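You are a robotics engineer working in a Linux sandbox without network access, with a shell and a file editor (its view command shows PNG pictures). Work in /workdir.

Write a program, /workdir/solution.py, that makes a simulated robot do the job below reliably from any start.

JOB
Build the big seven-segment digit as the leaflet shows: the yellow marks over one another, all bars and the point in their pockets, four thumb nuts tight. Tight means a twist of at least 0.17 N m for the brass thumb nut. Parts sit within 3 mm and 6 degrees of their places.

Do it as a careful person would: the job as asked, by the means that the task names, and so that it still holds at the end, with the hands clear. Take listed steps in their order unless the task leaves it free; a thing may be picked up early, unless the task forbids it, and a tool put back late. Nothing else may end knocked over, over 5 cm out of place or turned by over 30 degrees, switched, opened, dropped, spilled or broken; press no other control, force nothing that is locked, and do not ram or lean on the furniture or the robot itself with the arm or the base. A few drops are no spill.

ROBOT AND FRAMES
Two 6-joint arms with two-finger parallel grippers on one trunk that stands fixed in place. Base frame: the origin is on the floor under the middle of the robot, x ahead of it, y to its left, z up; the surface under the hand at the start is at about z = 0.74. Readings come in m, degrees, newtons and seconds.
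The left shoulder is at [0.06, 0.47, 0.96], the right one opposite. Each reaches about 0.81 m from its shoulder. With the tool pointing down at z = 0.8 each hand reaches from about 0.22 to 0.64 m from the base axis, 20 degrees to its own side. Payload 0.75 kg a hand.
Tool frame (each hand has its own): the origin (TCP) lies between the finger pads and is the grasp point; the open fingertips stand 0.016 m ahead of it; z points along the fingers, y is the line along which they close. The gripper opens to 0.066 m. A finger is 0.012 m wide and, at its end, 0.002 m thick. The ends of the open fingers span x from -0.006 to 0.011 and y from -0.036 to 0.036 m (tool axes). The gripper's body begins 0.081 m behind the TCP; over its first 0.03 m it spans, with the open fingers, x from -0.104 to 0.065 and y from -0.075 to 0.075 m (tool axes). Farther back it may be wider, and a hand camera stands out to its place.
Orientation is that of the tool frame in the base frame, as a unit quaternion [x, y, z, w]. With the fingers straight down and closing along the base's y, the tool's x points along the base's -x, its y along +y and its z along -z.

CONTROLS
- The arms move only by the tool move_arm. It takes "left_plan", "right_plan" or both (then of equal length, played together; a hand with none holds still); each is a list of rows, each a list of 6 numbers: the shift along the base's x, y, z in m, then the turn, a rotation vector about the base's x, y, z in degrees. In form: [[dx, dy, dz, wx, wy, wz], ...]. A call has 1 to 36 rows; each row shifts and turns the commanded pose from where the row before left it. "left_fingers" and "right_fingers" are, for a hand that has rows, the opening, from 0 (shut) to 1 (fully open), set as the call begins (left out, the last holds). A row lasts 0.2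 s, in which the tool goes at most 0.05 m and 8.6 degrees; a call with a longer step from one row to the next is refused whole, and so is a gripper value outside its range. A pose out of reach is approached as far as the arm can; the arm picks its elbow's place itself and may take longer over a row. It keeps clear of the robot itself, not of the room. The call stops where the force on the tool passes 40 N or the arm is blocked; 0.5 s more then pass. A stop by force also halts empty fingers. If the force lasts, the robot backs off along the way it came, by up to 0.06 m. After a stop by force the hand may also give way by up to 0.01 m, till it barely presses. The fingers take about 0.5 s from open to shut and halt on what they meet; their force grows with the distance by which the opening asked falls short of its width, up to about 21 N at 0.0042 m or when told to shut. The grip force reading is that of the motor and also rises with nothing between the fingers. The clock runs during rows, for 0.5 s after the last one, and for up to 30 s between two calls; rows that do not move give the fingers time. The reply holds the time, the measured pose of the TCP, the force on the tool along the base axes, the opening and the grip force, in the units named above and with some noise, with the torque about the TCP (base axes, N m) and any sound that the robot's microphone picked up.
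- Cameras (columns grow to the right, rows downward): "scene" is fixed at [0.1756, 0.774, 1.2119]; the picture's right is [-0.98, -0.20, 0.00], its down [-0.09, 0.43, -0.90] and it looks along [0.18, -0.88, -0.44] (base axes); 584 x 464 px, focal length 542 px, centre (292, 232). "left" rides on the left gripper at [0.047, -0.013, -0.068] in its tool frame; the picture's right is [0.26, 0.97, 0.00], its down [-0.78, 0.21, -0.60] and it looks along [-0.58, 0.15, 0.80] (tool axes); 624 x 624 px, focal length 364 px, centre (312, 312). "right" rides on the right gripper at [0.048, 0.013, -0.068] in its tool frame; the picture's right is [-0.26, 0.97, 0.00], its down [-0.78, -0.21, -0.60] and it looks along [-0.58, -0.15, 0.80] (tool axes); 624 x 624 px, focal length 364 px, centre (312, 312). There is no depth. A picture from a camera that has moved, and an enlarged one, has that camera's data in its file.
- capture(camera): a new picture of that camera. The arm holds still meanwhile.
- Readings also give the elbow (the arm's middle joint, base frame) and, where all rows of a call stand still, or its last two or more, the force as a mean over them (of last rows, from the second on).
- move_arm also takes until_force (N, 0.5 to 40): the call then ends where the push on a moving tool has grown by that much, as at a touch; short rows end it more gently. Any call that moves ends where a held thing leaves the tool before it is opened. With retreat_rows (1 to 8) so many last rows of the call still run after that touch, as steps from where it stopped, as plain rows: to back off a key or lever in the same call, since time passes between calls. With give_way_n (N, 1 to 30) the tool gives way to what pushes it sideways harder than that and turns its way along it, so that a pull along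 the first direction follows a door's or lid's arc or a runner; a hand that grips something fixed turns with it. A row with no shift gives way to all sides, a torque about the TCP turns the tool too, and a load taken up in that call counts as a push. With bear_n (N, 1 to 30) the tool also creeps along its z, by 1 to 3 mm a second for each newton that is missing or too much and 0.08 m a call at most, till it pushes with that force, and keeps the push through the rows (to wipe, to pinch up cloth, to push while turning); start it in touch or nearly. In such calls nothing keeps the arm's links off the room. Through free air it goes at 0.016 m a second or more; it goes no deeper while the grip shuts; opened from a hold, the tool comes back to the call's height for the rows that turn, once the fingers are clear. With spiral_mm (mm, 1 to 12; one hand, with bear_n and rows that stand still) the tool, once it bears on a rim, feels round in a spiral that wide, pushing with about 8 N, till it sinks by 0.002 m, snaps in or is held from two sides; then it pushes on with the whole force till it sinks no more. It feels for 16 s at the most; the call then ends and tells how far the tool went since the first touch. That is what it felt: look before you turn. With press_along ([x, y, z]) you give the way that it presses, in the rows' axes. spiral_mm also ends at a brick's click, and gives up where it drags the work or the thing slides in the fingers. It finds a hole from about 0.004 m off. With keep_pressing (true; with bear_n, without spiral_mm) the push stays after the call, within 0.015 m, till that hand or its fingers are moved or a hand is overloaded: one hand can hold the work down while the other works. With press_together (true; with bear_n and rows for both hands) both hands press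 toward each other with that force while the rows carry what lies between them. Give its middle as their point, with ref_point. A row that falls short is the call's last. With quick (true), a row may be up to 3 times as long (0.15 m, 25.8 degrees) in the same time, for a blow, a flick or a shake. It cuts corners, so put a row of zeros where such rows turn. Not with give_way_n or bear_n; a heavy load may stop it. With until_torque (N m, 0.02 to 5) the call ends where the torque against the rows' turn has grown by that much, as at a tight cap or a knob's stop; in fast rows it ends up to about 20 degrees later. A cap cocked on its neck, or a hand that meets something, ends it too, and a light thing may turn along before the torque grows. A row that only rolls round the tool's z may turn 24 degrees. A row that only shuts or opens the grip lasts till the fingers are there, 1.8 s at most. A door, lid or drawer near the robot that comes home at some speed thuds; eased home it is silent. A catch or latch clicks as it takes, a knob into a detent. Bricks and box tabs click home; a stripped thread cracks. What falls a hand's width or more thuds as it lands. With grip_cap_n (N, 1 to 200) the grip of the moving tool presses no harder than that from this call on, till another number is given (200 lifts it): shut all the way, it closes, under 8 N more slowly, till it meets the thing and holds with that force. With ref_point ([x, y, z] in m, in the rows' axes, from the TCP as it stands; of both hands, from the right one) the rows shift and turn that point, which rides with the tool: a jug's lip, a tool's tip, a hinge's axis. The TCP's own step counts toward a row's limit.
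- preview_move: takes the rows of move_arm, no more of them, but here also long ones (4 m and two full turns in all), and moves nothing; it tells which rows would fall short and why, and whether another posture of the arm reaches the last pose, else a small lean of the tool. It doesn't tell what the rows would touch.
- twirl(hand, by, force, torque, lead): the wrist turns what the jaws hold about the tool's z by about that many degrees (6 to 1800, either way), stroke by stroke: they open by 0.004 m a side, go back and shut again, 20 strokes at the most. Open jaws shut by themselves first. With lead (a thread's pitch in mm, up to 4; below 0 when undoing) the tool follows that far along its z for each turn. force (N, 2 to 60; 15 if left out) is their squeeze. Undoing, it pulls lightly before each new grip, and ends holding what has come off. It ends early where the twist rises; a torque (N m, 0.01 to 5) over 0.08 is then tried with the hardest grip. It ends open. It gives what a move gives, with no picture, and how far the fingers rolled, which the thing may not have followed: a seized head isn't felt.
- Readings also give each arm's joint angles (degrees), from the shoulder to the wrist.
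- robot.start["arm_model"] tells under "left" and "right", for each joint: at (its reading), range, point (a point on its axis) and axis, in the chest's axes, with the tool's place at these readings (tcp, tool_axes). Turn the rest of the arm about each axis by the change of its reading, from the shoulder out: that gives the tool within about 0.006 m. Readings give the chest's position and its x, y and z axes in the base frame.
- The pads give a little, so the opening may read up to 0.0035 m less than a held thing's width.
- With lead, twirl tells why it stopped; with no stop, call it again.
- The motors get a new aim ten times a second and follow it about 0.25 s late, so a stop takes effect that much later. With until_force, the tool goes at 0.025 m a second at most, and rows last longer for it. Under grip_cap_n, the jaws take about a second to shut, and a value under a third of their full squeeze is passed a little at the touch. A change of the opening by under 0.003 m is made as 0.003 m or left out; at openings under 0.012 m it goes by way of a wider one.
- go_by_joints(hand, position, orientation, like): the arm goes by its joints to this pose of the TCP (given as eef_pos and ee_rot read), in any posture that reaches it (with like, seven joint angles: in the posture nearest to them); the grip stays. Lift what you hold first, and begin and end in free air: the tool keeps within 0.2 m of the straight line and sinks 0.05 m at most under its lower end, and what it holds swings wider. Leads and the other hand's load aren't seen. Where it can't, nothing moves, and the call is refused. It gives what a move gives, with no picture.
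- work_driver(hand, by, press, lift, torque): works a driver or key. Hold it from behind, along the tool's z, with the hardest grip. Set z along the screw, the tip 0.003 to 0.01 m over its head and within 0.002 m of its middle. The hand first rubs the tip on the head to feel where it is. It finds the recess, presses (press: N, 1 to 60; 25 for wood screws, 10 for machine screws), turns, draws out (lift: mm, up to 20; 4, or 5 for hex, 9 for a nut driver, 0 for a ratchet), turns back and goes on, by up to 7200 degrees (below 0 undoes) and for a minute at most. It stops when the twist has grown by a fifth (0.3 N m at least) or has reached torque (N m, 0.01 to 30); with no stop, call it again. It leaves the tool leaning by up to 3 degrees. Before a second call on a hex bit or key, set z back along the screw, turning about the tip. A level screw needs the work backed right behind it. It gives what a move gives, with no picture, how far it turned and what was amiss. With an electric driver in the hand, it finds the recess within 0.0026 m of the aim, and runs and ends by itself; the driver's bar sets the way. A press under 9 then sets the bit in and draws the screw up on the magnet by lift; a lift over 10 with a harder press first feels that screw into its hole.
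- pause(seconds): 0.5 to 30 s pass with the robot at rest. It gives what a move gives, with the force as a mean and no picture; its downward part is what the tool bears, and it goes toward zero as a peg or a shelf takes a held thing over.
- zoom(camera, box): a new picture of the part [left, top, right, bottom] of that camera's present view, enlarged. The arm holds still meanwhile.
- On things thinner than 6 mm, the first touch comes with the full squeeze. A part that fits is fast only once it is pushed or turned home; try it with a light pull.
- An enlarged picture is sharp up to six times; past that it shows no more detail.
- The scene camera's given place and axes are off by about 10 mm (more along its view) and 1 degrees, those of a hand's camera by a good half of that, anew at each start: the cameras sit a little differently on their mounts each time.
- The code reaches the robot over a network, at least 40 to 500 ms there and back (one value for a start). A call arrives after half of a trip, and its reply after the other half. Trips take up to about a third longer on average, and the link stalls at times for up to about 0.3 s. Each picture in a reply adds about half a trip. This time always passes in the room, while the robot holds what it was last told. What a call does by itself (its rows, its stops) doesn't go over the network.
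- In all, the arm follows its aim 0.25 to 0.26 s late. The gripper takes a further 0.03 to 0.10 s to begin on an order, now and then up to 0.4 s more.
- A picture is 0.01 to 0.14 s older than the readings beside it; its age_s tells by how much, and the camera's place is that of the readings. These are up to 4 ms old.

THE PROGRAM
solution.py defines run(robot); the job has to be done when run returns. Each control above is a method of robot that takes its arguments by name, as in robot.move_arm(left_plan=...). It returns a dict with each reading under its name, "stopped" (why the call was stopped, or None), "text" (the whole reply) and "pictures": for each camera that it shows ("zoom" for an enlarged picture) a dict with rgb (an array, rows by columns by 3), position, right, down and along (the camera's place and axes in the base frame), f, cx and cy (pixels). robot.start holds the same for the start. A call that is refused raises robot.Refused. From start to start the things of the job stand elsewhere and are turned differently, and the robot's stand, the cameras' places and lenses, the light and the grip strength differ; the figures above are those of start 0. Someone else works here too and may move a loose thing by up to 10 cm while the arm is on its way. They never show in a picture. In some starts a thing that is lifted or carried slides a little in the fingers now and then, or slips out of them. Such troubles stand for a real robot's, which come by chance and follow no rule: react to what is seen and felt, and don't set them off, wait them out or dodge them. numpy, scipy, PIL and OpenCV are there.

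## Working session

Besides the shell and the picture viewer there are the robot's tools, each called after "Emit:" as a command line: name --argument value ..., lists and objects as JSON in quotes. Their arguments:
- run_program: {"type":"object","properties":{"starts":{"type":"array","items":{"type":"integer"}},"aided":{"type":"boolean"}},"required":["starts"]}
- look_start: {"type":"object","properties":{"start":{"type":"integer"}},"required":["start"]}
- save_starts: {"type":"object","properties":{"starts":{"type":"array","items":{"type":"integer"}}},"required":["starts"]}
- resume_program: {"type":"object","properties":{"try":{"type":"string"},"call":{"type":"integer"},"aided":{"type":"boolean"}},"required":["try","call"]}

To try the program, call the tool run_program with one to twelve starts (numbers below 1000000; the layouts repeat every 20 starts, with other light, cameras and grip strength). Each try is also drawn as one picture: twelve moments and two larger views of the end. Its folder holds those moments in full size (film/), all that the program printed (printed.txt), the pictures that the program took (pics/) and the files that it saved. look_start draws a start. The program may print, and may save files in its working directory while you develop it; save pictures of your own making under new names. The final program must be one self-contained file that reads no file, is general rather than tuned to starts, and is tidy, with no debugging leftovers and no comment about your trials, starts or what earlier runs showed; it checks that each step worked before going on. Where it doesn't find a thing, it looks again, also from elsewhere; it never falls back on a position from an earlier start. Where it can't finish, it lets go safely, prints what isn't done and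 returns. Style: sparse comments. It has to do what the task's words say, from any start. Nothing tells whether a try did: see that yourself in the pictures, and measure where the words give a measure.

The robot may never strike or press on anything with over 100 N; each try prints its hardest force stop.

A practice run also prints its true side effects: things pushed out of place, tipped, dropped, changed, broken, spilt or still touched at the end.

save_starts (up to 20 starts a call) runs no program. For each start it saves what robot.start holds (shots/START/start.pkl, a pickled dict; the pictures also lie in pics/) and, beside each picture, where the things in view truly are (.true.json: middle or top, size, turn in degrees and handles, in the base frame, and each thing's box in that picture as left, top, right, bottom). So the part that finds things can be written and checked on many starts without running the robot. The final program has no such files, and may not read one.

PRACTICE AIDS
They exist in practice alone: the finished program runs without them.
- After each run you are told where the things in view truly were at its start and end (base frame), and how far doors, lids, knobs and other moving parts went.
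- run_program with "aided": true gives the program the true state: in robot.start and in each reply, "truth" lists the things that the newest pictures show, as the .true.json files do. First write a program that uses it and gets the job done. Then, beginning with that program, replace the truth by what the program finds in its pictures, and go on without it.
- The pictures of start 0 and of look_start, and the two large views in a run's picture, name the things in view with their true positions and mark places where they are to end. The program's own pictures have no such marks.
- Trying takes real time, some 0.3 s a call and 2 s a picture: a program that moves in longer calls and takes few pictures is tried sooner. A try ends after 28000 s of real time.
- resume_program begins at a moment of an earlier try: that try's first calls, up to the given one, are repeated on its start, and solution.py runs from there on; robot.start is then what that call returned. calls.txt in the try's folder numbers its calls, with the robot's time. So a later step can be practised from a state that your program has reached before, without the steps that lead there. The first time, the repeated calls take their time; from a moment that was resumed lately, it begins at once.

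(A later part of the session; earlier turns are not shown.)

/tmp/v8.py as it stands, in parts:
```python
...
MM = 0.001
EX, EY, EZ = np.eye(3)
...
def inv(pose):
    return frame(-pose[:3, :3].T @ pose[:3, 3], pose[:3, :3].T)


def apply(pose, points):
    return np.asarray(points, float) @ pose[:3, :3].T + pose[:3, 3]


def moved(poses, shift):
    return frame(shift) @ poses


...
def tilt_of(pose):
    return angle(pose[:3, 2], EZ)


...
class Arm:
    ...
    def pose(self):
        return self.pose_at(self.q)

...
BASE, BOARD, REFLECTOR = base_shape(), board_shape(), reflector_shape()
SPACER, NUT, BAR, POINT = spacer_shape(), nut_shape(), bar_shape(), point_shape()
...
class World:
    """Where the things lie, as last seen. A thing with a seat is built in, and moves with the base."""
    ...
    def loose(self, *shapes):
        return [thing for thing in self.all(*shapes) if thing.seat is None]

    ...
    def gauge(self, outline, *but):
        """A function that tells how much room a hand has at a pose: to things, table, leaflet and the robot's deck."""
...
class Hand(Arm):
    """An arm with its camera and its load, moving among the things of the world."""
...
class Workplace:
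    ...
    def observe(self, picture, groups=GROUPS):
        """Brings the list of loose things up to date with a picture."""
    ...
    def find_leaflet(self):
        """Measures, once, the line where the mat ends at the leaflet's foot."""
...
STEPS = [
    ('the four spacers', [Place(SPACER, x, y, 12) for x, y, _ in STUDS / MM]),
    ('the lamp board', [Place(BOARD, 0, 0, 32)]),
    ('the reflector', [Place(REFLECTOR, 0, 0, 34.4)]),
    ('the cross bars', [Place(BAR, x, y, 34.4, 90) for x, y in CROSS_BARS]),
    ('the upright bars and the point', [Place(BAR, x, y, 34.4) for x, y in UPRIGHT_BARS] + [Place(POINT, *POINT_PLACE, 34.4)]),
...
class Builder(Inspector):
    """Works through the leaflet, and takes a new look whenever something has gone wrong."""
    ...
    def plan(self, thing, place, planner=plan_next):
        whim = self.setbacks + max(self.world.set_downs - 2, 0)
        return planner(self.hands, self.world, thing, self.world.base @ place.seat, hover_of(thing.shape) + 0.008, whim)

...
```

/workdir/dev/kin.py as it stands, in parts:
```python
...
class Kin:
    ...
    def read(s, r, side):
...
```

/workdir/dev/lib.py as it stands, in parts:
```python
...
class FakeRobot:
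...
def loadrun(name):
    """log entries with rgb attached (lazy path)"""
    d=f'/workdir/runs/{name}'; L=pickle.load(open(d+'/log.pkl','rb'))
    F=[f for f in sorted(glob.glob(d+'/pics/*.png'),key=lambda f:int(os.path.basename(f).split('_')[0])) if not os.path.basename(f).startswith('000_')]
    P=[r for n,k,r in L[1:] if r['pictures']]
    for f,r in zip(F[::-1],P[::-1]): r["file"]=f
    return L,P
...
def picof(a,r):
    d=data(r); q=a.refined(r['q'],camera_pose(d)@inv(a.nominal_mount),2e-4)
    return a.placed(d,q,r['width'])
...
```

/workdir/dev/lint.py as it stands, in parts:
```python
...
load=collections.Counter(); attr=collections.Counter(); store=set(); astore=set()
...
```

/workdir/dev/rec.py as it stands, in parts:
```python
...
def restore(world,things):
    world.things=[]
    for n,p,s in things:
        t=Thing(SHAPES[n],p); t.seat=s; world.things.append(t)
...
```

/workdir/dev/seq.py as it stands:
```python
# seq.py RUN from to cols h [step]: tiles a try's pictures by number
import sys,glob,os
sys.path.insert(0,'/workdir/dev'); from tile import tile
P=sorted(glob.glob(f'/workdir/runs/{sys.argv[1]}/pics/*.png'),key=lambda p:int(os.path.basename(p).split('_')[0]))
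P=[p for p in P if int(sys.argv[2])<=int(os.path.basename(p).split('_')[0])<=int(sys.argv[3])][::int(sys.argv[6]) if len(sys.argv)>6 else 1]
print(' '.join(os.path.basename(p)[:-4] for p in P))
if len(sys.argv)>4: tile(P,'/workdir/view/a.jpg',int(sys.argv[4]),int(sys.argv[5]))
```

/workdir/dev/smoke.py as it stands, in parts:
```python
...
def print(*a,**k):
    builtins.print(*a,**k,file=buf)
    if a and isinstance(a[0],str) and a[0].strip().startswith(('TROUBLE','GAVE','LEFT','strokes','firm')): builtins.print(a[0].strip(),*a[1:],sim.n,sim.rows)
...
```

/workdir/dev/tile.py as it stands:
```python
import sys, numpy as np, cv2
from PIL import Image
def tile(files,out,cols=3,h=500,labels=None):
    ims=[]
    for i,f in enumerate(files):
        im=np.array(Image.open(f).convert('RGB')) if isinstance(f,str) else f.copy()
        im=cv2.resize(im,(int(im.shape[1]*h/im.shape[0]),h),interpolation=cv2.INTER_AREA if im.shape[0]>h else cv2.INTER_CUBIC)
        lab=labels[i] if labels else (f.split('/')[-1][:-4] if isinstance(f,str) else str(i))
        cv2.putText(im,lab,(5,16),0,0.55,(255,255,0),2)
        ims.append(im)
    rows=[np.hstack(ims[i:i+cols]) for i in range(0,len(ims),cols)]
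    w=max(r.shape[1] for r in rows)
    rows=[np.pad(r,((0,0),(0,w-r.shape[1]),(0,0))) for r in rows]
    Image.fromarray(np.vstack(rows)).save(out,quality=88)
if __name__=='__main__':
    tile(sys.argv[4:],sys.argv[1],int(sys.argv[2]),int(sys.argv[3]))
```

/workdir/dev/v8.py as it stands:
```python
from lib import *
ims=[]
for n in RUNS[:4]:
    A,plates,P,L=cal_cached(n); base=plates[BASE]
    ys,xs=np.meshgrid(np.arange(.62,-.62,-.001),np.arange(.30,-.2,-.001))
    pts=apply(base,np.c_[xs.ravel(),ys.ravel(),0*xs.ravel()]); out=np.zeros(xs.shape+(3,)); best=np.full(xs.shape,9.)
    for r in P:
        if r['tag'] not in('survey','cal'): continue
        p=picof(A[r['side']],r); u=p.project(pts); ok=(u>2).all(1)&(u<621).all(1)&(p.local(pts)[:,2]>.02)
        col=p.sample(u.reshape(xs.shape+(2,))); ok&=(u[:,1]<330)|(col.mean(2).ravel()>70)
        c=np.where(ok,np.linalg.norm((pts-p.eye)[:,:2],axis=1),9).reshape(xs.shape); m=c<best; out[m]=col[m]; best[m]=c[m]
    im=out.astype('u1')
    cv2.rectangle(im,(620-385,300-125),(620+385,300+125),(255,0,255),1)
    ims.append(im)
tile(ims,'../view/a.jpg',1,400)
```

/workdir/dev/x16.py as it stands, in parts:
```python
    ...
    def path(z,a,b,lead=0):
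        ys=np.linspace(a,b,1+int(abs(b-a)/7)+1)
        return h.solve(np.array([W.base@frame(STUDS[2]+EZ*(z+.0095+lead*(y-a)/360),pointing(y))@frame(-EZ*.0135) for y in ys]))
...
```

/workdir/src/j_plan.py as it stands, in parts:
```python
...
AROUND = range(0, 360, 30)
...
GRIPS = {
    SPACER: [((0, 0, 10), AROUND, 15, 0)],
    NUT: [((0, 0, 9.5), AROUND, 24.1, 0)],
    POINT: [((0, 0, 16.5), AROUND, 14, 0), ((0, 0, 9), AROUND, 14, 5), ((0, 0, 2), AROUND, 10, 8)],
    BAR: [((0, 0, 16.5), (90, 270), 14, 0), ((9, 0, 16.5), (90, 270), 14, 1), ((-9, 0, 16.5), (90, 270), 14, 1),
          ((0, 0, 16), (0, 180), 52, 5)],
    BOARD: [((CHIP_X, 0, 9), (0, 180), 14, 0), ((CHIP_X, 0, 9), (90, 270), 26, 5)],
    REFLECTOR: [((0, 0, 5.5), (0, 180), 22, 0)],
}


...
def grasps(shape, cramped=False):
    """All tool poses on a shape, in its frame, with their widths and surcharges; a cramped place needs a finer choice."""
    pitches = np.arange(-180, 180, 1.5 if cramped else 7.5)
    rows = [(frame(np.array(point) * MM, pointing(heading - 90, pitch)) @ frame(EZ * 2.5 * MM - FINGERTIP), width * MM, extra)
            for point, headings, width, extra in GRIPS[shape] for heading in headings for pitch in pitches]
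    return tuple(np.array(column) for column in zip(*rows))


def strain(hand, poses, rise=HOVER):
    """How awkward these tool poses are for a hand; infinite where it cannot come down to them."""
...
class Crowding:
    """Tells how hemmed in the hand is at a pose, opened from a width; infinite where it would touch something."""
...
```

```bash
cd /workdir/dev; export OMP_NUM_THREADS=1; cp /tmp/src.pkl /tmp/src_before.pkl
(timeout 520 python3 t_v8.py src; python3 - <<'E'
import pickle,numpy as np
a,b=[pickle.load(open(f'/tmp/{v}.pkl','rb')) for v in('src_before','src')]
n=d=0
for k in a:
    if 'plan' in k:
        if a[k]!=b[k]: print('plan',k,a[k],b[k])
    else:
        n+=len(b[k])
        if len(a[k])!=len(b[k]) or any(np.abs(x[0]-y[0]).max()>.6 or abs(x[1]-y[1])>4 for x,y in zip(a[k],b[k])): d+=1; print(k,[(x[1],x[2]) for x in a[k]],[(x[1],x[2]) for x in b[k]])
print(n,'nut fits',d,'pictures differ')
E
) > /tmp/reg.txt 2>&1 &
cat > t_49.py <<'E'
from lib import *
L,P=loadrun('049_start800'); ck=pickle.load(open('s800.ck','rb')); st=pickle.load(open('/workdir/shots/800/start.pkl','rb'))
W=World(); A={s:Hand(FakeRobot(st),s,W) for s in('left','right')}
for h,c in zip(A.values(),ck['hands']): h.offset,h.mount,h.shift,h.gains=c['offset'],c['mount'],c['shift'],c['gains']
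job=Builder.__new__(Builder); job.world=W; job.hands=list(A.values())
R={os.path.basename(r['file'])[:4]:r for r in P}
restore(W,R['1530']['things']); wide=picof(A['right'],R['1528']); job.look=lambda *a,**k:wide; job.find_leaflet(); print('leaflet',W.leaflet is not None)
job.observe(picof(A['right'],R['1530']),[(NUT,)]); nut=W.loose(NUT)[0]; P0=nut.pose; place=STEPS[5][1][3]; print('tilt',tilt_of(P0))
for whim in range(0,4):
    nut.pose=P0; W.set_downs=0; job.setbacks=whim; o=[]
    for leg in range(5):
        nut.cramped=False; pl=job.plan(nut,place)
        if not pl: nut.cramped=True; pl=job.plan(nut,place)
        if not pl: o.append('no plan'); break
        o.append(f"{pl.hand.side[0]} {pl.cost:.0f} tool {180-tilt_of(nut.pose@pl.grasp):.0f},{180-tilt_of(pl.goal@pl.grasp):.0f} t{tilt_of(pl.goal):.0f}")
        if pl.final: break
        nut.pose=pl.goal; W.set_downs+=1
    print(whim,' | '.join(o),flush=True)
E
timeout 250 python3 t_49.py; python3 smoke.py 032_start210 1 0 | tail -2; python3 smoke.py 032_start210 3 0.01 | tail -2
cd ..; cat src/*.py | grep -v '#dbg$' > /tmp/v8.py; python3 dev/lint.py /tmp/v8.py; wait; cat /tmp/reg.txt
```

```text
leaflet True
tilt 179.85832630998695
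0 no plan
1 no plan
2 no plan
3 no plan
firm 5 1308 9612
LEFT [] 1318 9699
firm 5 1418 10049
LEFT [] 1428 10136
undefined []
unused []
unused attrs []
lines 2173 long []
prints 3 dbg []
blank runs [] []
248 nut fits 0 pictures differ
```

```bash
cd /workdir; python3 - <<'E'
f='src/j_plan.py'; s=open(f).read()
old='''    REFLECTOR: [((0, 0, 5.5), (0, 180), 22, 0)],
}
'''
new=old+'''SHALLOW_GRIPS = {NUT: [((0, 0, 6.5), AROUND, 24.1, 6)]}
'''
assert old in s; s=s.replace(old,new)
old='''    pitches = np.arange(-180, 180, 1.5 if cramped else 7.5)
'''
new='''    pitches, grips = np.arange(-180, 180, 1.5 if cramped else 7.5), GRIPS[shape] + SHALLOW_GRIPS.get(shape, []) * cramped
'''
assert old in s; s=s.replace(old,new)
s=s.replace("for point, headings, width, extra in GRIPS[shape] for heading","for point, headings, width, extra in grips for heading")
open(f,'w').write(s)
E
cd dev; cat >> t_49.py <<'E'
nut.pose=P0; poses,widths,extras=grasps(NUT,True); c=Crowding(W,nut,False)
print('nut in base frame',(apply(inv(W.base),nut.middle)*1e3).round(1))
for h in job.hands:
    s=strain(h,nut.pose@poses); ok=np.flatnonzero(np.isfinite(s)); rows=[]
    for i in ok[::2]:
        T=nut.pose@poses[i]; rows.append((round(c.gauge(.0351)(moved(T,EZ*2.5*MM))*1e3,1),round(180-tilt_of(T)),round(s[i],1),extras[i]))
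    print(h.side,len(ok),sorted(rows)[::-1][:8])
E
OMP_NUM_THREADS=1 timeout 500 python3 t_49.py
```

```text
leaflet True
tilt 179.85832630998695
0 no plan
1 no plan
2 no plan
3 no plan
nut in base frame [155.   -8.5  -0.9]
left 0 []
right 353 [(np.float64(-0.0), 17, np.float64(0.3), np.int64(6)), (np.float64(-1.1), 17, np.float64(0.4), np.int64(0)), (np.float64(-1.1), 14, np.float64(0.6), np.int64(6)), (np.float64(-2.2), 14, np.float64(0.6), np.int64(0)), (np.float64(-2.7), 20, np.float64(0.4), np.int64(6)), (np.float64(-3.7), 20, np.float64(0.4), np.int64(0)), (np.float64(-4.5), 23, np.float64(0.5), np.int64(6)), (np.float64(-4.8), 20, np.float64(1.7), np.int64(6))]
```

```bash
cd /workdir; python3 - <<'E'
f='src/j_plan.py'; s=open(f).read()
s=s.replace("SHALLOW_GRIPS = {NUT: [((0, 0, 6.5), AROUND, 24.1, 6)]}\n","")
s=s.replace("    pitches, grips = np.arange(-180, 180, 1.5 if cramped else 7.5), GRIPS[shape] + SHALLOW_GRIPS.get(shape, []) * cramped\n","    pitches = np.arange(-180, 180, 1.5 if cramped else 7.5)\n")
s=s.replace("extra in grips for heading","extra in GRIPS[shape] for heading")
open(f,'w').write(s)
E
bash dev/final.sh; cmp solution.py /tmp/v8.py && echo "identical to the linted, smoke-tested build"; cp solution.py solution_v8.py; rm -rf src_v8; cp -r src src_v8; rm -f /tmp/flip.pkl
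grep -n "open(\|pickle\|import " solution.py
```

```text
undefined []
unused []
unused attrs []
lines 2173 long []
prints 3 dbg []
blank runs [] []
identical to the linted, smoke-tested build
2:import contextlib
3:import functools
4:import itertools
5:import math
7:import cv2
8:import numpy as np
9:from scipy.linalg import block_diag
10:from scipy.spatial import ConvexHull
11:from scipy.spatial.transform import Rotation
12:from scipy.stats import theilslopes
```

Emit:
run_program --starts '[820,822,823,824,827,830,832,833,834,836,838,839]' --aided false

```text
start 820: the program ran to its end; ended at 2613 s after 1163 calls; force stops 0; side effects: none; picture: runs/050_start820/film.png
truly, at the start (base frame, m): green lamp board middle [0.385, 0.075, 0.765], turned -90.0 degrees; black reflector middle [0.385, -0.235, 0.759], turned -90.0 degrees; red decimal point middle [0.452, -0.435, 0.76], turned 37.0 degrees; red segment bar middle [0.295, -0.345, 0.76], turned -90.0 degrees; red segment bar middle [0.295, -0.42, 0.76], turned -90.0 degrees; red segment bar middle [0.347, -0.345, 0.76], turned -90.0 degrees; red segment bar middle [0.347, -0.42, 0.76], turned -90.0 degrees; red segment bar middle [0.399, -0.345, 0.76], turned -90.0 degrees; red segment bar middle [0.399, -0.42, 0.76], turned -90.0 degrees; red segment bar middle [0.451, -0.345, 0.76], turned -90.0 degrees; white spacer middle [0.385, 0.21, 0.759], turned -107.0 degrees; white spacer middle [0.445, 0.201, 0.759], turned 56.0 degrees; white spacer middle [0.338, 0.251, 0.759], turned -104.0 degrees; white spacer middle [0.269, 0.297, 0.759], turned -108.0 degrees; brass thumb nut middle [0.293, 0.231, 0.756], turned 104.0 degrees; brass thumb nut middle [0.31, 0.321, 0.747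], turned -73.0 degrees
truly, at the end (base frame, m): green lamp board middle [0.385, -0.078, 0.789], turned -92.0 degrees; black reflector middle [0.385, -0.078, 0.793], turned -91.0 degrees; red decimal point middle [0.328, -0.125, 0.794], turned -40.0 degrees; red segment bar middle [0.356, -0.106, 0.794], turned 179.0 degrees; red segment bar middle [0.329, -0.077, 0.794], turned -91.0 degrees; red segment bar middle [0.358, -0.05, 0.794], turned 179.0 degrees; red segment bar middle [0.385, -0.078, 0.794], turned -91.0 degrees; red segment bar middle [0.412, -0.107, 0.794], turned 179.0 degrees; red segment bar middle [0.441, -0.079, 0.794], turned -91.0 degrees; brass thumb nut middle [0.476, -0.129, 0.811], turned 86.0 degrees; brass thumb nut middle [0.292, -0.124, 0.811], turned 122.0 degrees; brass thumb nut middle [0.478, -0.033, 0.811], turned 8.0 degrees
A nut is down after 6.4 turns of the fingers, with a twist of up to 0.40 N m.
A nut is down after 6.5 turns of the fingers, with a twist of up to 0.40 N m.
A nut is down after 6.5 turns of the fingers, with a twist of up to 0.40 N m.
A nut is down after 6.4 turns of the fingers, with a twist of up to 0.38 N m.
The digit is built and its four nuts are tight.

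start 822: the program ran to its end; ended at 2789 s after 1296 calls; force stops 0; side effects: none; picture: runs/050_start822/film.png
truly, at the start (base frame, m): green lamp board middle [0.385, 0.075, 0.765], turned -90.0 degrees; black reflector middle [0.385, -0.235, 0.759], turned -90.0 degrees; red decimal point middle [0.478, -0.373, 0.76], turned 87.0 degrees; red segment bar middle [0.295, -0.345, 0.76], turned -90.0 degrees; red segment bar middle [0.295, -0.42, 0.76], turned -90.0 degrees; red segment bar middle [0.347, -0.345, 0.76], turned -90.0 degrees; red segment bar middle [0.347, -0.42, 0.76], turned -90.0 degrees; red segment bar middle [0.399, -0.345, 0.76], turned -90.0 degrees; red segment bar middle [0.482, -0.431, 0.76], turned -140.0 degrees; red segment bar middle [0.451, -0.345, 0.76], turned -90.0 degrees; white spacer middle [0.341, 0.25, 0.759], turned 137.0 degrees; white spacer middle [0.374, 0.169, 0.759], turned 19.0 degrees; white spacer middle [0.342, 0.203, 0.759], turned -98.0 degrees; white spacer middle [0.476, 0.317, 0.747], turned -177.0 degrees; brass thumb nut middle [0.281, 0.242, 0.756], turned -95.0 degrees; brass thumb nut middle [0.354, 0.308, 0.752], turned 155.0 degrees
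truly, at the end (base frame, m): green lamp board middle [0.388, -0.079, 0.789], turned -91.0 degrees; black reflector middle [0.387, -0.08, 0.793], turned -91.0 degrees; red decimal point middle [0.33, -0.126, 0.794], turned -108.0 degrees; red segment bar middle [0.416, -0.052, 0.794], turned 179.0 degrees; red segment bar middle [0.36, -0.051, 0.794], turned 179.0 degrees; red segment bar middle [0.331, -0.078, 0.794], turned -91.0 degrees; red segment bar middle [0.415, -0.108, 0.794], turned 179.0 degrees; red segment bar middle [0.388, -0.079, 0.794], turned -91.0 degrees; red segment bar middle [0.359, -0.107, 0.794], turned 179.0 degrees; red segment bar middle [0.443, -0.081, 0.794], turned -91.0 degrees; brass thumb nut middle [0.297, -0.029, 0.811], turned 38.0 degrees; brass thumb nut middle [0.294, -0.125, 0.811], turned -51.0 degrees; brass thumb nut middle [0.478, -0.129, 0.811], turned 45.0 degrees; brass thumb nut middle [0.481, -0.033, 0.811], turned -175.0 degrees
A nut is down after 6.3 turns of the fingers, with a twist of up to 0.40 N m.
A nut is down after 6.5 turns of the fingers, with a twist of up to 0.36 N m.
A nut is down after 6.5 turns of the fingers, with a twist of up to 0.37 N m.
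A nut is down after 6.4 turns of the fingers, with a twist of up to 0.32 N m.
The digit is built and its four nuts are tight.

start 823: the program ran to its end; ended at 3584 s after 1955 calls; force stops 0; side effects: none; picture: runs/050_start823/film.png
truly, at the start (base frame, m): green lamp board middle [0.485, 0.125, 0.765], turned -90.0 degrees; black reflector middle [0.485, -0.185, 0.759], turned -90.0 degrees; red decimal point middle [0.573, -0.393, 0.76], turned 62.0 degrees; red segment bar middle [0.395, -0.295, 0.76], turned -90.0 degrees; red segment bar middle [0.398, -0.383, 0.76], turned -54.0 degrees; red segment bar middle [0.447, -0.295, 0.76], turned -90.0 degrees; red segment bar middle [0.442, -0.384, 0.76], turned -87.0 degrees; red segment bar middle [0.499, -0.295, 0.76], turned -90.0 degrees; red segment bar middle [0.499, -0.37, 0.76], turned -90.0 degrees; red segment bar middle [0.567, -0.3, 0.76], turned -74.0 degrees; white spacer middle [0.491, 0.252, 0.759], turned -47.0 degrees; white spacer middle [0.447, 0.278, 0.759], turned 3.0 degrees; white spacer middle [0.403, 0.337, 0.759], turned -86.0 degrees; white spacer middle [0.572, 0.28, 0.759], turned -56.0 degrees; brass thumb nut middle [0.449, 0.342, 0.756], turned 27.0 degrees; brass thumb nut middle [0.549, 0.358, 0.751], turned 147.0 degrees
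truly, at the end (base frame, m): green lamp board middle [0.495, -0.03, 0.789], turned -90.0 degrees; black reflector middle [0.495, -0.03, 0.793], turned -90.0 degrees; red decimal point middle [0.439, -0.079, 0.794], turned -135.0 degrees; red segment bar middle [0.439, -0.031, 0.794], turned 90.0 degrees; red segment bar middle [0.467, -0.058, 0.794], turned -180.0 degrees; red segment bar middle [0.495, -0.03, 0.794], turned -90.0 degrees; red segment bar middle [0.467, -0.003, 0.794], turned -180.0 degrees; red segment bar middle [0.551, -0.029, 0.794], turned -89.0 degrees; red segment bar middle [0.523, -0.058, 0.794], turned 0.0 degrees; red segment bar middle [0.523, -0.002, 0.794], turned -180.0 degrees; white spacer middle [0.404, -0.079, 0.771], turned 126.0 degrees; white spacer middle [0.587, -0.077, 0.771], turned -97.0 degrees; brass thumb nut middle [0.403, 0.017, 0.811], turned 23.0 degrees; brass thumb nut middle [0.403, -0.079, 0.811], turned -105.0 degrees; brass thumb nut middle [0.587, 0.018, 0.811], turned 61.0 degrees; brass thumb nut middle [0.587, -0.078, 0.811], turned 145.0 degrees
A nut is down after 6.5 turns of the fingers, with a twist of up to 0.56 N m.
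A nut is down after 6.5 turns of the fingers, with a twist of up to 0.53 N m.
A nut is down after 6.5 turns of the fingers, with a twist of up to 0.55 N m.
Stopped: the nut has not come tight on its thread
Not done: the four tight nuts

start 824: the program ran to its end; ended at 2588 s after 1286 calls; force stops 0; side effects: none; picture: runs/050_start824/film.png
truly, at the start (base frame, m): green lamp board middle [0.404, 0.122, 0.764], turned 92.0 degrees; black reflector middle [0.485, -0.185, 0.759], turned -90.0 degrees; red decimal point middle [0.551, -0.37, 0.76], turned 90.0 degrees; red segment bar middle [0.395, -0.295, 0.76], turned -90.0 degrees; red segment bar middle [0.395, -0.37, 0.76], turned -90.0 degrees; red segment bar middle [0.447, -0.295, 0.76], turned -90.0 degrees; red segment bar middle [0.449, -0.384, 0.76], turned 127.0 degrees; red segment bar middle [0.499, -0.295, 0.76], turned -90.0 degrees; red segment bar middle [0.55, -0.326, 0.76], turned -179.0 degrees; white spacer middle [0.401, 0.232, 0.759], turned 90.0 degrees; white spacer middle [0.456, 0.374, 0.75], turned 0.0 degrees; white spacer middle [0.517, 0.37, 0.747], turned 180.0 degrees; white spacer middle [0.569, 0.232, 0.759], turned 90.0 degrees; brass thumb nut middle [0.407, 0.349, 0.756], turned 136.0 degrees; brass thumb nut middle [0.514, 0.311, 0.756], turned -29.0 degrees; brass thumb nut middle [0.459, 0.257, 0.756], turned -157.0 degrees
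truly, at the end (base frame, m): green lamp board middle [0.489, -0.031, 0.789], turned -91.0 degrees; black reflector middle [0.488, -0.032, 0.793], turned -91.0 degrees; red decimal point middle [0.431, -0.078, 0.794], turned -107.0 degrees; red segment bar middle [0.432, -0.03, 0.794], turned -91.0 degrees; red segment bar middle [0.46, -0.003, 0.794], turned -2.0 degrees; red segment bar middle [0.488, -0.031, 0.794], turned -91.0 degrees; red segment bar middle [0.46, -0.059, 0.794], turned -1.0 degrees; red segment bar middle [0.544, -0.033, 0.794], turned -91.0 degrees; red segment bar middle [0.517, -0.004, 0.794], turned -1.0 degrees; red segment bar middle [0.515, -0.06, 0.794], turned -1.0 degrees; white spacer middle [0.581, 0.014, 0.771], turned 106.0 degrees; brass thumb nut middle [0.396, -0.078, 0.811], turned -40.0 degrees; brass thumb nut middle [0.398, 0.018, 0.811], turned -19.0 degrees; brass thumb nut middle [0.582, 0.015, 0.811], turned -90.0 degrees; brass thumb nut middle [0.58, -0.081, 0.811], turned -15.0 degrees
A nut is down after 6.4 turns of the fingers, with a twist of up to 0.50 N m.
A nut is down after 6.5 turns of the fingers, with a twist of up to 0.45 N m.
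A nut is down after 6.5 turns of the fingers, with a twist of up to 0.57 N m.
A nut is down after 6.5 turns of the fingers, with a twist of up to 0.47 N m.
The digit is built and its four nuts are tight.

start 827: the program ran to its end; ended at 2596 s after 1217 calls; force stops 0; side effects: none; picture: runs/050_start827/film.png
truly, at the start (base frame, m): green lamp board middle [0.435, 0.125, 0.765], turned -90.0 degrees; black reflector middle [0.435, -0.185, 0.759], turned -90.0 degrees; red decimal point middle [0.51, -0.349, 0.76], turned -52.0 degrees; red segment bar middle [0.345, -0.295, 0.76], turned -90.0 degrees; red segment bar middle [0.35, -0.352, 0.76], turned -179.0 degrees; red segment bar middle [0.397, -0.295, 0.76], turned -90.0 degrees; red segment bar middle [0.397, -0.37, 0.76], turned -90.0 degrees; red segment bar middle [0.449, -0.295, 0.76], turned -90.0 degrees; red segment bar middle [0.449, -0.37, 0.76], turned -90.0 degrees; red segment bar middle [0.501, -0.295, 0.76], turned -90.0 degrees; white spacer middle [0.354, 0.371, 0.75], turned 94.0 degrees; white spacer middle [0.425, 0.37, 0.747], turned 2.0 degrees; white spacer middle [0.385, 0.295, 0.759], turned -102.0 degrees; white spacer middle [0.516, 0.261, 0.759], turned -82.0 degrees; brass thumb nut middle [0.389, 0.216, 0.756], turned 5.0 degrees; brass thumb nut middle [0.502, 0.358, 0.751], turned 146.0 degrees
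truly, at the end (base frame, m): green lamp board middle [0.436, -0.036, 0.789], turned -93.0 degrees; black reflector middle [0.436, -0.036, 0.793], turned -93.0 degrees; red decimal point middle [0.377, -0.08, 0.794], turned 154.0 degrees; red segment bar middle [0.465, -0.009, 0.794], turned 177.0 degrees; red segment bar middle [0.409, -0.006, 0.794], turned -3.0 degrees; red segment bar middle [0.38, -0.032, 0.794], turned -93.0 degrees; red segment bar middle [0.406, -0.061, 0.794], turned 177.0 degrees; red segment bar middle [0.435, -0.035, 0.794], turned -93.0 degrees; red segment bar middle [0.462, -0.065, 0.794], turned 177.0 degrees; red segment bar middle [0.491, -0.038, 0.794], turned -93.0 degrees; brass thumb nut middle [0.525, -0.089, 0.811], turned -135.0 degrees; brass thumb nut middle [0.341, -0.079, 0.811], turned -36.0 degrees; brass thumb nut middle [0.347, 0.017, 0.811], turned -147.0 degrees; brass thumb nut middle [0.53, 0.007, 0.811], turned -143.0 degrees
A nut is down after 6.6 turns of the fingers, with a twist of up to 0.37 N m.
A nut is down after 6.5 turns of the fingers, with a twist of up to 0.42 N m.
A nut is down after 6.5 turns of the fingers, with a twist of up to 0.48 N m.
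A nut is down after 6.4 turns of the fingers, with a twist of up to 0.43 N m.
The digit is built and its four nuts are tight.

start 830: the program ran to its end; ended at 3167 s after 1567 calls; force stops 0; side effects: none; picture: runs/050_start830/film.png
truly, at the start (base frame, m): green lamp board middle [0.51, 0.083, 0.765], turned -84.0 degrees; black reflector middle [0.535, -0.235, 0.759], turned -90.0 degrees; red decimal point middle [0.634, -0.411, 0.76], turned 12.0 degrees; red segment bar middle [0.445, -0.345, 0.76], turned -90.0 degrees; red segment bar middle [0.445, -0.42, 0.76], turned -90.0 degrees; red segment bar middle [0.497, -0.345, 0.76], turned -90.0 degrees; red segment bar middle [0.497, -0.42, 0.76], turned -90.0 degrees; red segment bar middle [0.549, -0.345, 0.76], turned -90.0 degrees; red segment bar middle [0.549, -0.42, 0.76], turned -90.0 degrees; red segment bar middle [0.628, -0.358, 0.76], turned 18.0 degrees; white spacer middle [0.528, 0.264, 0.759], turned 93.0 degrees; white spacer middle [0.518, 0.215, 0.759], turned -173.0 degrees; white spacer middle [0.598, 0.208, 0.759], turned -32.0 degrees; white spacer middle [0.42, 0.188, 0.759], turned 147.0 degrees; brass thumb nut middle [0.43, 0.298, 0.756], turned -16.0 degrees; brass thumb nut middle [0.594, 0.308, 0.751], turned -4.0 degrees
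truly, at the end (base frame, m): green lamp board middle [0.535, -0.078, 0.789], turned -89.0 degrees; black reflector middle [0.534, -0.078, 0.793], turned -89.0 degrees; red decimal point middle [0.48, -0.126, 0.794], turned 134.0 degrees; red segment bar middle [0.479, -0.078, 0.794], turned 91.0 degrees; red segment bar middle [0.507, -0.106, 0.794], turned 1.0 degrees; red segment bar middle [0.535, -0.077, 0.794], turned -89.0 degrees; red segment bar middle [0.506, -0.05, 0.794], turned -179.0 degrees; red segment bar middle [0.591, -0.077, 0.794], turned -89.0 degrees; red segment bar middle [0.563, -0.105, 0.794], turned -179.0 degrees; red segment bar middle [0.562, -0.049, 0.794], turned 1.0 degrees; brass thumb nut middle [0.628, -0.124, 0.811], turned -42.0 degrees; brass thumb nut middle [0.444, -0.127, 0.811], turned -173.0 degrees; brass thumb nut middle [0.442, -0.031, 0.811], turned -118.0 degrees; brass thumb nut middle [0.626, -0.028, 0.811], turned -22.0 degrees
A nut is down after 6.8 turns of the fingers, with a twist of up to 0.28 N m.
A nut is down after 6.3 turns of the fingers, with a twist of up to 0.44 N m.
A nut is down after 6.6 turns of the fingers, with a twist of up to 0.45 N m.
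A nut is down after 6.5 turns of the fingers, with a twist of up to 0.39 N m.
The digit is built and its four nuts are tight.

start 832: the program ran to its end; ended at 3066 s after 1497 calls; force stops 0; side effects: none; picture: runs/050_start832/film.png
truly, at the start (base frame, m): green lamp board middle [0.485, 0.075, 0.765], turned -90.0 degrees; black reflector middle [0.485, -0.235, 0.759], turned -90.0 degrees; red decimal point middle [0.573, -0.393, 0.76], turned 33.0 degrees; red segment bar middle [0.395, -0.345, 0.76], turned -90.0 degrees; red segment bar middle [0.395, -0.42, 0.76], turned -90.0 degrees; red segment bar middle [0.447, -0.345, 0.76], turned -90.0 degrees; red segment bar middle [0.447, -0.42, 0.76], turned -90.0 degrees; red segment bar middle [0.499, -0.345, 0.76], turned -90.0 degrees; red segment bar middle [0.518, -0.435, 0.76], turned -25.0 degrees; red segment bar middle [0.551, -0.345, 0.76], turned -90.0 degrees; white spacer middle [0.401, 0.182, 0.759], turned 90.0 degrees; white spacer middle [0.498, 0.237, 0.759], turned 74.0 degrees; white spacer middle [0.441, 0.24, 0.759], turned -138.0 degrees; white spacer middle [0.332, 0.276, 0.747], turned -90.0 degrees; brass thumb nut middle [0.422, 0.295, 0.756], turned -113.0 degrees; brass thumb nut middle [0.538, 0.221, 0.756], turned -179.0 degrees
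truly, at the end (base frame, m): green lamp board middle [0.491, -0.078, 0.789], turned -91.0 degrees; black reflector middle [0.492, -0.077, 0.793], turned -91.0 degrees; red decimal point middle [0.436, -0.124, 0.794], turned 168.0 degrees; red segment bar middle [0.521, -0.05, 0.794], turned 179.0 degrees; red segment bar middle [0.465, -0.049, 0.794], turned 179.0 degrees; red segment bar middle [0.436, -0.077, 0.794], turned -91.0 degrees; red segment bar middle [0.52, -0.106, 0.794], turned 179.0 degrees; red segment bar middle [0.492, -0.077, 0.794], turned -91.0 degrees; red segment bar middle [0.464, -0.105, 0.794], turned 179.0 degrees; red segment bar middle [0.548, -0.078, 0.794], turned -91.0 degrees; white spacer middle [0.583, -0.127, 0.771], turned -58.0 degrees; white spacer middle [0.399, -0.124, 0.771], turned -8.0 degrees; brass thumb nut middle [0.583, -0.127, 0.811], turned -143.0 degrees; brass thumb nut middle [0.584, -0.031, 0.811], turned -175.0 degrees; brass thumb nut middle [0.399, -0.125, 0.811], turned 60.0 degrees; brass thumb nut middle [0.4, -0.029, 0.811], turned 162.0 degrees
A nut is down after 6.5 turns of the fingers, with a twist of up to 0.45 N m.
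A nut is down after 6.4 turns of the fingers, with a twist of up to 0.42 N m.
A nut is down after 6.4 turns of the fingers, with a twist of up to 0.50 N m.
A nut is down after 6.4 turns of the fingers, with a twist of up to 0.47 N m.
The digit is built and its four nuts are tight.

start 833: the program ran to its end; ended at 2251 s after 1103 calls; force stops 0; side effects: none; picture: runs/050_start833/film.png
truly, at the start (base frame, m): green lamp board middle [0.385, 0.175, 0.765], turned -90.0 degrees; black reflector middle [0.385, -0.135, 0.759], turned -90.0 degrees; red decimal point middle [0.451, -0.32, 0.76], turned 90.0 degrees; red segment bar middle [0.295, -0.245, 0.76], turned -90.0 degrees; red segment bar middle [0.292, -0.332, 0.76], turned 153.0 degrees; red segment bar middle [0.347, -0.245, 0.76], turned -90.0 degrees; red segment bar middle [0.347, -0.32, 0.76], turned -90.0 degrees; red segment bar middle [0.399, -0.245, 0.76], turned -90.0 degrees; red segment bar middle [0.414, -0.338, 0.76], turned -79.0 degrees; red segment bar middle [0.451, -0.245, 0.76], turned -90.0 degrees; white spacer middle [0.418, 0.425, 0.75], turned 13.0 degrees; white spacer middle [0.374, 0.365, 0.759], turned 43.0 degrees; white spacer middle [0.34, 0.26, 0.759], turned -98.0 degrees; white spacer middle [0.479, 0.301, 0.759], turned 113.0 degrees; brass thumb nut middle [0.305, 0.305, 0.756], turned -18.0 degrees; brass thumb nut middle [0.352, 0.416, 0.747], turned -84.0 degrees
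truly, at the end (base frame, m): green lamp board middle [0.387, 0.021, 0.789], turned -90.0 degrees; black reflector middle [0.386, 0.021, 0.793], turned -90.0 degrees; red decimal point middle [0.33, -0.028, 0.794], turned 47.0 degrees; red segment bar middle [0.413, 0.049, 0.794], turned -180.0 degrees; red segment bar middle [0.358, 0.049, 0.794], turned 0.0 degrees; red segment bar middle [0.33, 0.02, 0.794], turned -90.0 degrees; red segment bar middle [0.414, -0.007, 0.794], turned -180.0 degrees; red segment bar middle [0.386, 0.021, 0.794], turned -90.0 degrees; red segment bar middle [0.358, -0.007, 0.794], turned -179.0 degrees; red segment bar middle [0.442, 0.021, 0.794], turned -90.0 degrees; white spacer middle [0.294, 0.069, 0.771], turned 39.0 degrees; brass thumb nut middle [0.479, -0.026, 0.811], turned 15.0 degrees; brass thumb nut middle [0.295, -0.028, 0.811], turned 125.0 degrees; brass thumb nut middle [0.294, 0.068, 0.811], turned -16.0 degrees
A nut is down after 6.5 turns of the fingers, with a twist of up to 0.28 N m.
A nut is down after 6.5 turns of the fingers, with a twist of up to 0.28 N m.
A nut is down after 6.5 turns of the fingers, with a twist of up to 0.32 N m.
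A nut is down after 6.9 turns of the fingers, with a twist of up to 0.37 N m.
The digit is built and its four nuts are tight.

start 834: the program ran to its end; ended at 2700 s after 1327 calls; force stops 0; side effects: none; picture: runs/050_start834/film.png
truly, at the start (base frame, m): green lamp board middle [0.485, 0.125, 0.765], turned -90.0 degrees; black reflector middle [0.485, -0.185, 0.759], turned -90.0 degrees; red decimal point middle [0.551, -0.37, 0.76], turned 90.0 degrees; red segment bar middle [0.395, -0.295, 0.76], turned -90.0 degrees; red segment bar middle [0.395, -0.37, 0.76], turned -90.0 degrees; red segment bar middle [0.447, -0.295, 0.76], turned -90.0 degrees; red segment bar middle [0.447, -0.37, 0.76], turned -90.0 degrees; red segment bar middle [0.499, -0.295, 0.76], turned -90.0 degrees; red segment bar middle [0.499, -0.37, 0.76], turned -90.0 degrees; red segment bar middle [0.563, -0.303, 0.76], turned -59.0 degrees; white spacer middle [0.506, 0.249, 0.759], turned 92.0 degrees; white spacer middle [0.548, 0.218, 0.759], turned -37.0 degrees; white spacer middle [0.5, 0.36, 0.75], turned 32.0 degrees; white spacer middle [0.572, 0.359, 0.75], turned 172.0 degrees; brass thumb nut middle [0.449, 0.272, 0.756], turned -66.0 degrees; brass thumb nut middle [0.419, 0.342, 0.756], turned 74.0 degrees
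truly, at the end (base frame, m): green lamp board middle [0.489, -0.033, 0.789], turned -91.0 degrees; black reflector middle [0.489, -0.033, 0.793], turned -92.0 degrees; red decimal point middle [0.431, -0.08, 0.794], turned -92.0 degrees; red segment bar middle [0.433, -0.032, 0.794], turned -92.0 degrees; red segment bar middle [0.462, -0.005, 0.794], turned 178.0 degrees; red segment bar middle [0.489, -0.033, 0.794], turned -91.0 degrees; red segment bar middle [0.516, -0.062, 0.794], turned 178.0 degrees; red segment bar middle [0.46, -0.06, 0.794], turned 178.0 degrees; red segment bar middle [0.518, -0.006, 0.794], turned 178.0 degrees; red segment bar middle [0.545, -0.034, 0.794], turned 88.0 degrees; white spacer middle [0.583, 0.012, 0.771], turned -114.0 degrees; white spacer middle [0.398, 0.018, 0.771], turned -151.0 degrees; brass thumb nut middle [0.399, 0.018, 0.811], turned -105.0 degrees; brass thumb nut middle [0.396, -0.078, 0.811], turned -61.0 degrees; brass thumb nut middle [0.583, 0.012, 0.811], turned -114.0 degrees; brass thumb nut middle [0.58, -0.084, 0.811], turned -103.0 degrees
A nut is down after 6.6 turns of the fingers, with a twist of up to 0.35 N m.
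A nut is down after 6.5 turns of the fingers, with a twist of up to 0.45 N m.
A nut is down after 6.5 turns of the fingers, with a twist of up to 0.44 N m.
A nut is down after 6.5 turns of the fingers, with a twist of up to 0.40 N m.
The digit is built and its four nuts are tight.

start 836: the program ran to its end; ended at 2445 s after 1212 calls; force stops 0; side effects: none; picture: runs/050_start836/film.png
truly, at the start (base frame, m): green lamp board middle [0.435, 0.125, 0.765], turned -90.0 degrees; black reflector middle [0.435, -0.185, 0.759], turned -90.0 degrees; red decimal point middle [0.529, -0.384, 0.76], turned 80.0 degrees; red segment bar middle [0.345, -0.295, 0.76], turned -90.0 degrees; red segment bar middle [0.359, -0.362, 0.76], turned 85.0 degrees; red segment bar middle [0.397, -0.295, 0.76], turned -90.0 degrees; red segment bar middle [0.397, -0.37, 0.76], turned -90.0 degrees; red segment bar middle [0.449, -0.295, 0.76], turned -90.0 degrees; red segment bar middle [0.449, -0.37, 0.76], turned -90.0 degrees; red segment bar middle [0.501, -0.324, 0.76], turned -21.0 degrees; white spacer middle [0.398, 0.299, 0.759], turned -164.0 degrees; white spacer middle [0.388, 0.257, 0.759], turned 170.0 degrees; white spacer middle [0.498, 0.217, 0.759], turned -121.0 degrees; white spacer middle [0.318, 0.308, 0.759], turned -122.0 degrees; brass thumb nut middle [0.471, 0.373, 0.747], turned 153.0 degrees; brass thumb nut middle [0.434, 0.3, 0.756], turned 92.0 degrees
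truly, at the end (base frame, m): green lamp board middle [0.436, -0.034, 0.789], turned -92.0 degrees; black reflector middle [0.435, -0.034, 0.793], turned -92.0 degrees; red decimal point middle [0.378, -0.079, 0.794], turned -101.0 degrees; red segment bar middle [0.38, -0.031, 0.794], turned -92.0 degrees; red segment bar middle [0.408, -0.005, 0.794], turned -2.0 degrees; red segment bar middle [0.436, -0.033, 0.794], turned -92.0 degrees; red segment bar middle [0.406, -0.06, 0.794], turned 178.0 degrees; red segment bar middle [0.491, -0.036, 0.794], turned -92.0 degrees; red segment bar middle [0.462, -0.063, 0.794], turned 178.0 degrees; red segment bar middle [0.464, -0.007, 0.794], turned 177.0 degrees; white spacer middle [0.346, 0.018, 0.771], turned -165.0 degrees; white spacer middle [0.342, -0.078, 0.771], turned 88.0 degrees; brass thumb nut middle [0.526, -0.086, 0.811], turned 40.0 degrees; brass thumb nut middle [0.346, 0.018, 0.811], turned -45.0 degrees; brass thumb nut middle [0.342, -0.078, 0.811], turned 36.0 degrees
A nut is down after 6.5 turns of the fingers, with a twist of up to 0.44 N m.
A nut is down after 6.5 turns of the fingers, with a twist of up to 0.43 N m.
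A nut is down after 6.4 turns of the fingers, with a twist of up to 0.41 N m.
A nut is down after 6.4 turns of the fingers, with a twist of up to 0.46 N m.
The digit is built and its four nuts are tight.

start 838: the program ran to its end; ended at 2665 s after 1233 calls; force stops 0; side effects: none; picture: runs/050_start838/film.png
truly, at the start (base frame, m): green lamp board middle [0.435, 0.175, 0.765], turned -90.0 degrees; black reflector middle [0.435, -0.135, 0.759], turned -90.0 degrees; red decimal point middle [0.534, -0.285, 0.76], turned 119.0 degrees; red segment bar middle [0.342, -0.287, 0.76], turned 6.0 degrees; red segment bar middle [0.341, -0.345, 0.76], turned 151.0 degrees; red segment bar middle [0.397, -0.245, 0.76], turned -90.0 degrees; red segment bar middle [0.397, -0.32, 0.76], turned -90.0 degrees; red segment bar middle [0.449, -0.245, 0.76], turned -90.0 degrees; red segment bar middle [0.449, -0.32, 0.76], turned -90.0 degrees; red segment bar middle [0.501, -0.245, 0.76], turned -90.0 degrees; white spacer middle [0.441, 0.41, 0.75], turned 88.0 degrees; white spacer middle [0.491, 0.42, 0.75], turned 30.0 degrees; white spacer middle [0.341, 0.365, 0.759], turned 8.0 degrees; white spacer middle [0.519, 0.282, 0.759], turned 90.0 degrees; brass thumb nut middle [0.418, 0.274, 0.756], turned -122.0 degrees; brass thumb nut middle [0.394, 0.421, 0.747], turned 124.0 degrees
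truly, at the end (base frame, m): green lamp board middle [0.439, 0.018, 0.789], turned -89.0 degrees; black reflector middle [0.439, 0.018, 0.793], turned -89.0 degrees; red decimal point middle [0.383, -0.03, 0.794], turned 119.0 degrees; red segment bar middle [0.467, 0.046, 0.794], turned -180.0 degrees; red segment bar middle [0.411, -0.01, 0.794], turned -179.0 degrees; red segment bar middle [0.383, 0.018, 0.794], turned 91.0 degrees; red segment bar middle [0.411, 0.046, 0.794], turned -179.0 degrees; red segment bar middle [0.439, 0.018, 0.794], turned -90.0 degrees; red segment bar middle [0.467, -0.009, 0.794], turned -180.0 degrees; red segment bar middle [0.495, 0.019, 0.794], turned -90.0 degrees; brass thumb nut middle [0.53, 0.067, 0.811], turned 85.0 degrees; brass thumb nut middle [0.346, 0.065, 0.811], turned 92.0 degrees; brass thumb nut middle [0.348, -0.031, 0.811], turned 40.0 degrees; brass thumb nut middle [0.532, -0.029, 0.811], turned -19.0 degrees
A nut is down after 6.5 turns of the fingers, with a twist of up to 0.41 N m.
A nut is down after 7.0 turns of the fingers, with a twist of up to 0.29 N m.
A nut is down after 6.4 turns of the fingers, with a twist of up to 0.31 N m.
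A nut is down after 6.5 turns of the fingers, with a twist of up to 0.37 N m.
The digit is built and its four nuts are tight.

start 839: the program ran to its end; ended at 3125 s after 1368 calls; force stops 0; side effects: none; picture: runs/050_start839/film.png
truly, at the start (base frame, m): green lamp board middle [0.454, 0.084, 0.765], turned -94.0 degrees; black reflector middle [0.485, -0.235, 0.759], turned -90.0 degrees; red decimal point middle [0.56, -0.397, 0.76], turned 164.0 degrees; red segment bar middle [0.395, -0.345, 0.76], turned -90.0 degrees; red segment bar middle [0.395, -0.42, 0.76], turned -90.0 degrees; red segment bar middle [0.447, -0.345, 0.76], turned -90.0 degrees; red segment bar middle [0.447, -0.42, 0.76], turned -90.0 degrees; red segment bar middle [0.499, -0.345, 0.76], turned -90.0 degrees; red segment bar middle [0.499, -0.42, 0.76], turned -90.0 degrees; red segment bar middle [0.551, -0.345, 0.76], turned -90.0 degrees; white spacer middle [0.557, 0.32, 0.75], turned -111.0 degrees; white spacer middle [0.442, 0.201, 0.759], turned 170.0 degrees; white spacer middle [0.466, 0.324, 0.747], turned 1.0 degrees; white spacer middle [0.569, 0.182, 0.759], turned 90.0 degrees; brass thumb nut middle [0.401, 0.25, 0.756], turned 90.0 degrees; brass thumb nut middle [0.514, 0.229, 0.756], turned -92.0 degrees
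truly, at the end (base frame, m): green lamp board middle [0.485, -0.081, 0.789], turned -90.0 degrees; black reflector middle [0.486, -0.08, 0.793], turned -90.0 degrees; red decimal point middle [0.43, -0.128, 0.794], turned 73.0 degrees; red segment bar middle [0.514, -0.052, 0.794], turned 180.0 degrees; red segment bar middle [0.458, -0.108, 0.794], turned 180.0 degrees; red segment bar middle [0.43, -0.08, 0.794], turned -90.0 degrees; red segment bar middle [0.458, -0.052, 0.794], turned 180.0 degrees; red segment bar middle [0.486, -0.08, 0.794], turned -90.0 degrees; red segment bar middle [0.514, -0.108, 0.794], turned 180.0 degrees; red segment bar middle [0.542, -0.08, 0.794], turned -90.0 degrees; white spacer middle [0.394, -0.033, 0.771], turned 112.0 degrees; white spacer middle [0.393, -0.128, 0.771], turned 126.0 degrees; brass thumb nut middle [0.394, -0.033, 0.811], turned -8.0 degrees; brass thumb nut middle [0.394, -0.129, 0.811], turned 11.0 degrees; brass thumb nut middle [0.578, -0.129, 0.811], turned 111.0 degrees
A nut is down after 6.3 turns of the fingers, with a twist of up to 0.47 N m.
A nut is down after 6.5 turns of the fingers, with a twist of up to 0.45 N m.
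A nut is down after 6.5 turns of the fingers, with a twist of up to 0.47 N m.
A nut is down after 6.5 turns of the fingers, with a twist of up to 0.46 N m.
The digit is built and its four nuts are tight.
```

```bash
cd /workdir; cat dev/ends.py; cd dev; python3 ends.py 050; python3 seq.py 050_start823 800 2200
```

```text
import sys,glob,os,json,numpy as np
from PIL import Image
from tile import tile
ims=[];labs=[]
for d in sorted(glob.glob('/workdir/runs/'+sys.argv[1]+'_*')):
    F=sorted(glob.glob(d+'/pics/*.png'),key=lambda f:int(os.path.basename(f).split('_')[0]))[-5:]
    f=max(F,key=lambda f:json.load(open(f[:-4]+'.json'))['position'][2])
    im=np.array(Image.open(f).convert('RGB'))[0:420,50:574]
    ims.append(im); labs.append(d[-3:]+' '+os.path.basename(f)[:4]+'/'+os.path.basename(F[-1])[:4])
tile(ims,'/workdir/view/a.jpg',4,330,labs)
815_left 826_left 835_right 842_left 846_left 861_left 872_left 882_left 893_left 903_left 914_left 924_left 939_left 953_left 960_left 965_left 969_left 973_left 978_left 981_zoom 984_zoom 995_left 1001_left 1006_zoom 1012_zoom 1024_right 1036_right 1039_right 1043_right 1058_right 1065_right 1072_right 1080_right 1088_right 1095_right 1102_right 1109_right 1116_right 1130_right 1143_right 1147_right 1154_right 1158_right 1162_right 1170_right 1172_right 1176_right 1189_right 1194_zoom 1197_zoom 1208_left 1217_left 1220_left 1224_left 1237_left 1243_left 1250_left 1256_left 1262_left 1267_left 1274_left 1281_left 1295_left 1299_left 1303_left 1307_left 1312_left 1315_zoom 1318_zoom 1338_right 1340_right 1342_right 1347_left 1349_zoom 1352_zoom 1367_left 1377_left 1380_left 1387_right 1408_right 1421_right 1434_right 1448_right 1461_right 1474_right 1487_right 1500_right 1513_right 1526_right 1540_right 1553_right 1566_right 1579_right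 1592_right 1605_right 1618_right 1632_right 1645_right 1658_right 1671_right 1676_right 1682_right 1684_right 1688_right 1703_right 1709_right 1711_right 1715_right 1729_right 1735_right 1737_right 1741_right 1756_right 1762_right 1764_right 1768_right 1785_right 1791_right 1793_right 1797_right 1812_right 1818_right 1820_right 1824_right 1838_right 1845_right 1847_right 1851_right 1865_right 1871_right 1873_right 1877_right 1892_right 1898_right 1900_right 1904_right 1918_right 1924_right 1926_right 1930_right 1946_right 1952_right 1954_right 1959_right 1973_right 1979_right 1981_right 1985_right 1998_right 2004_right 2006_right 2010_right 2024_right
```

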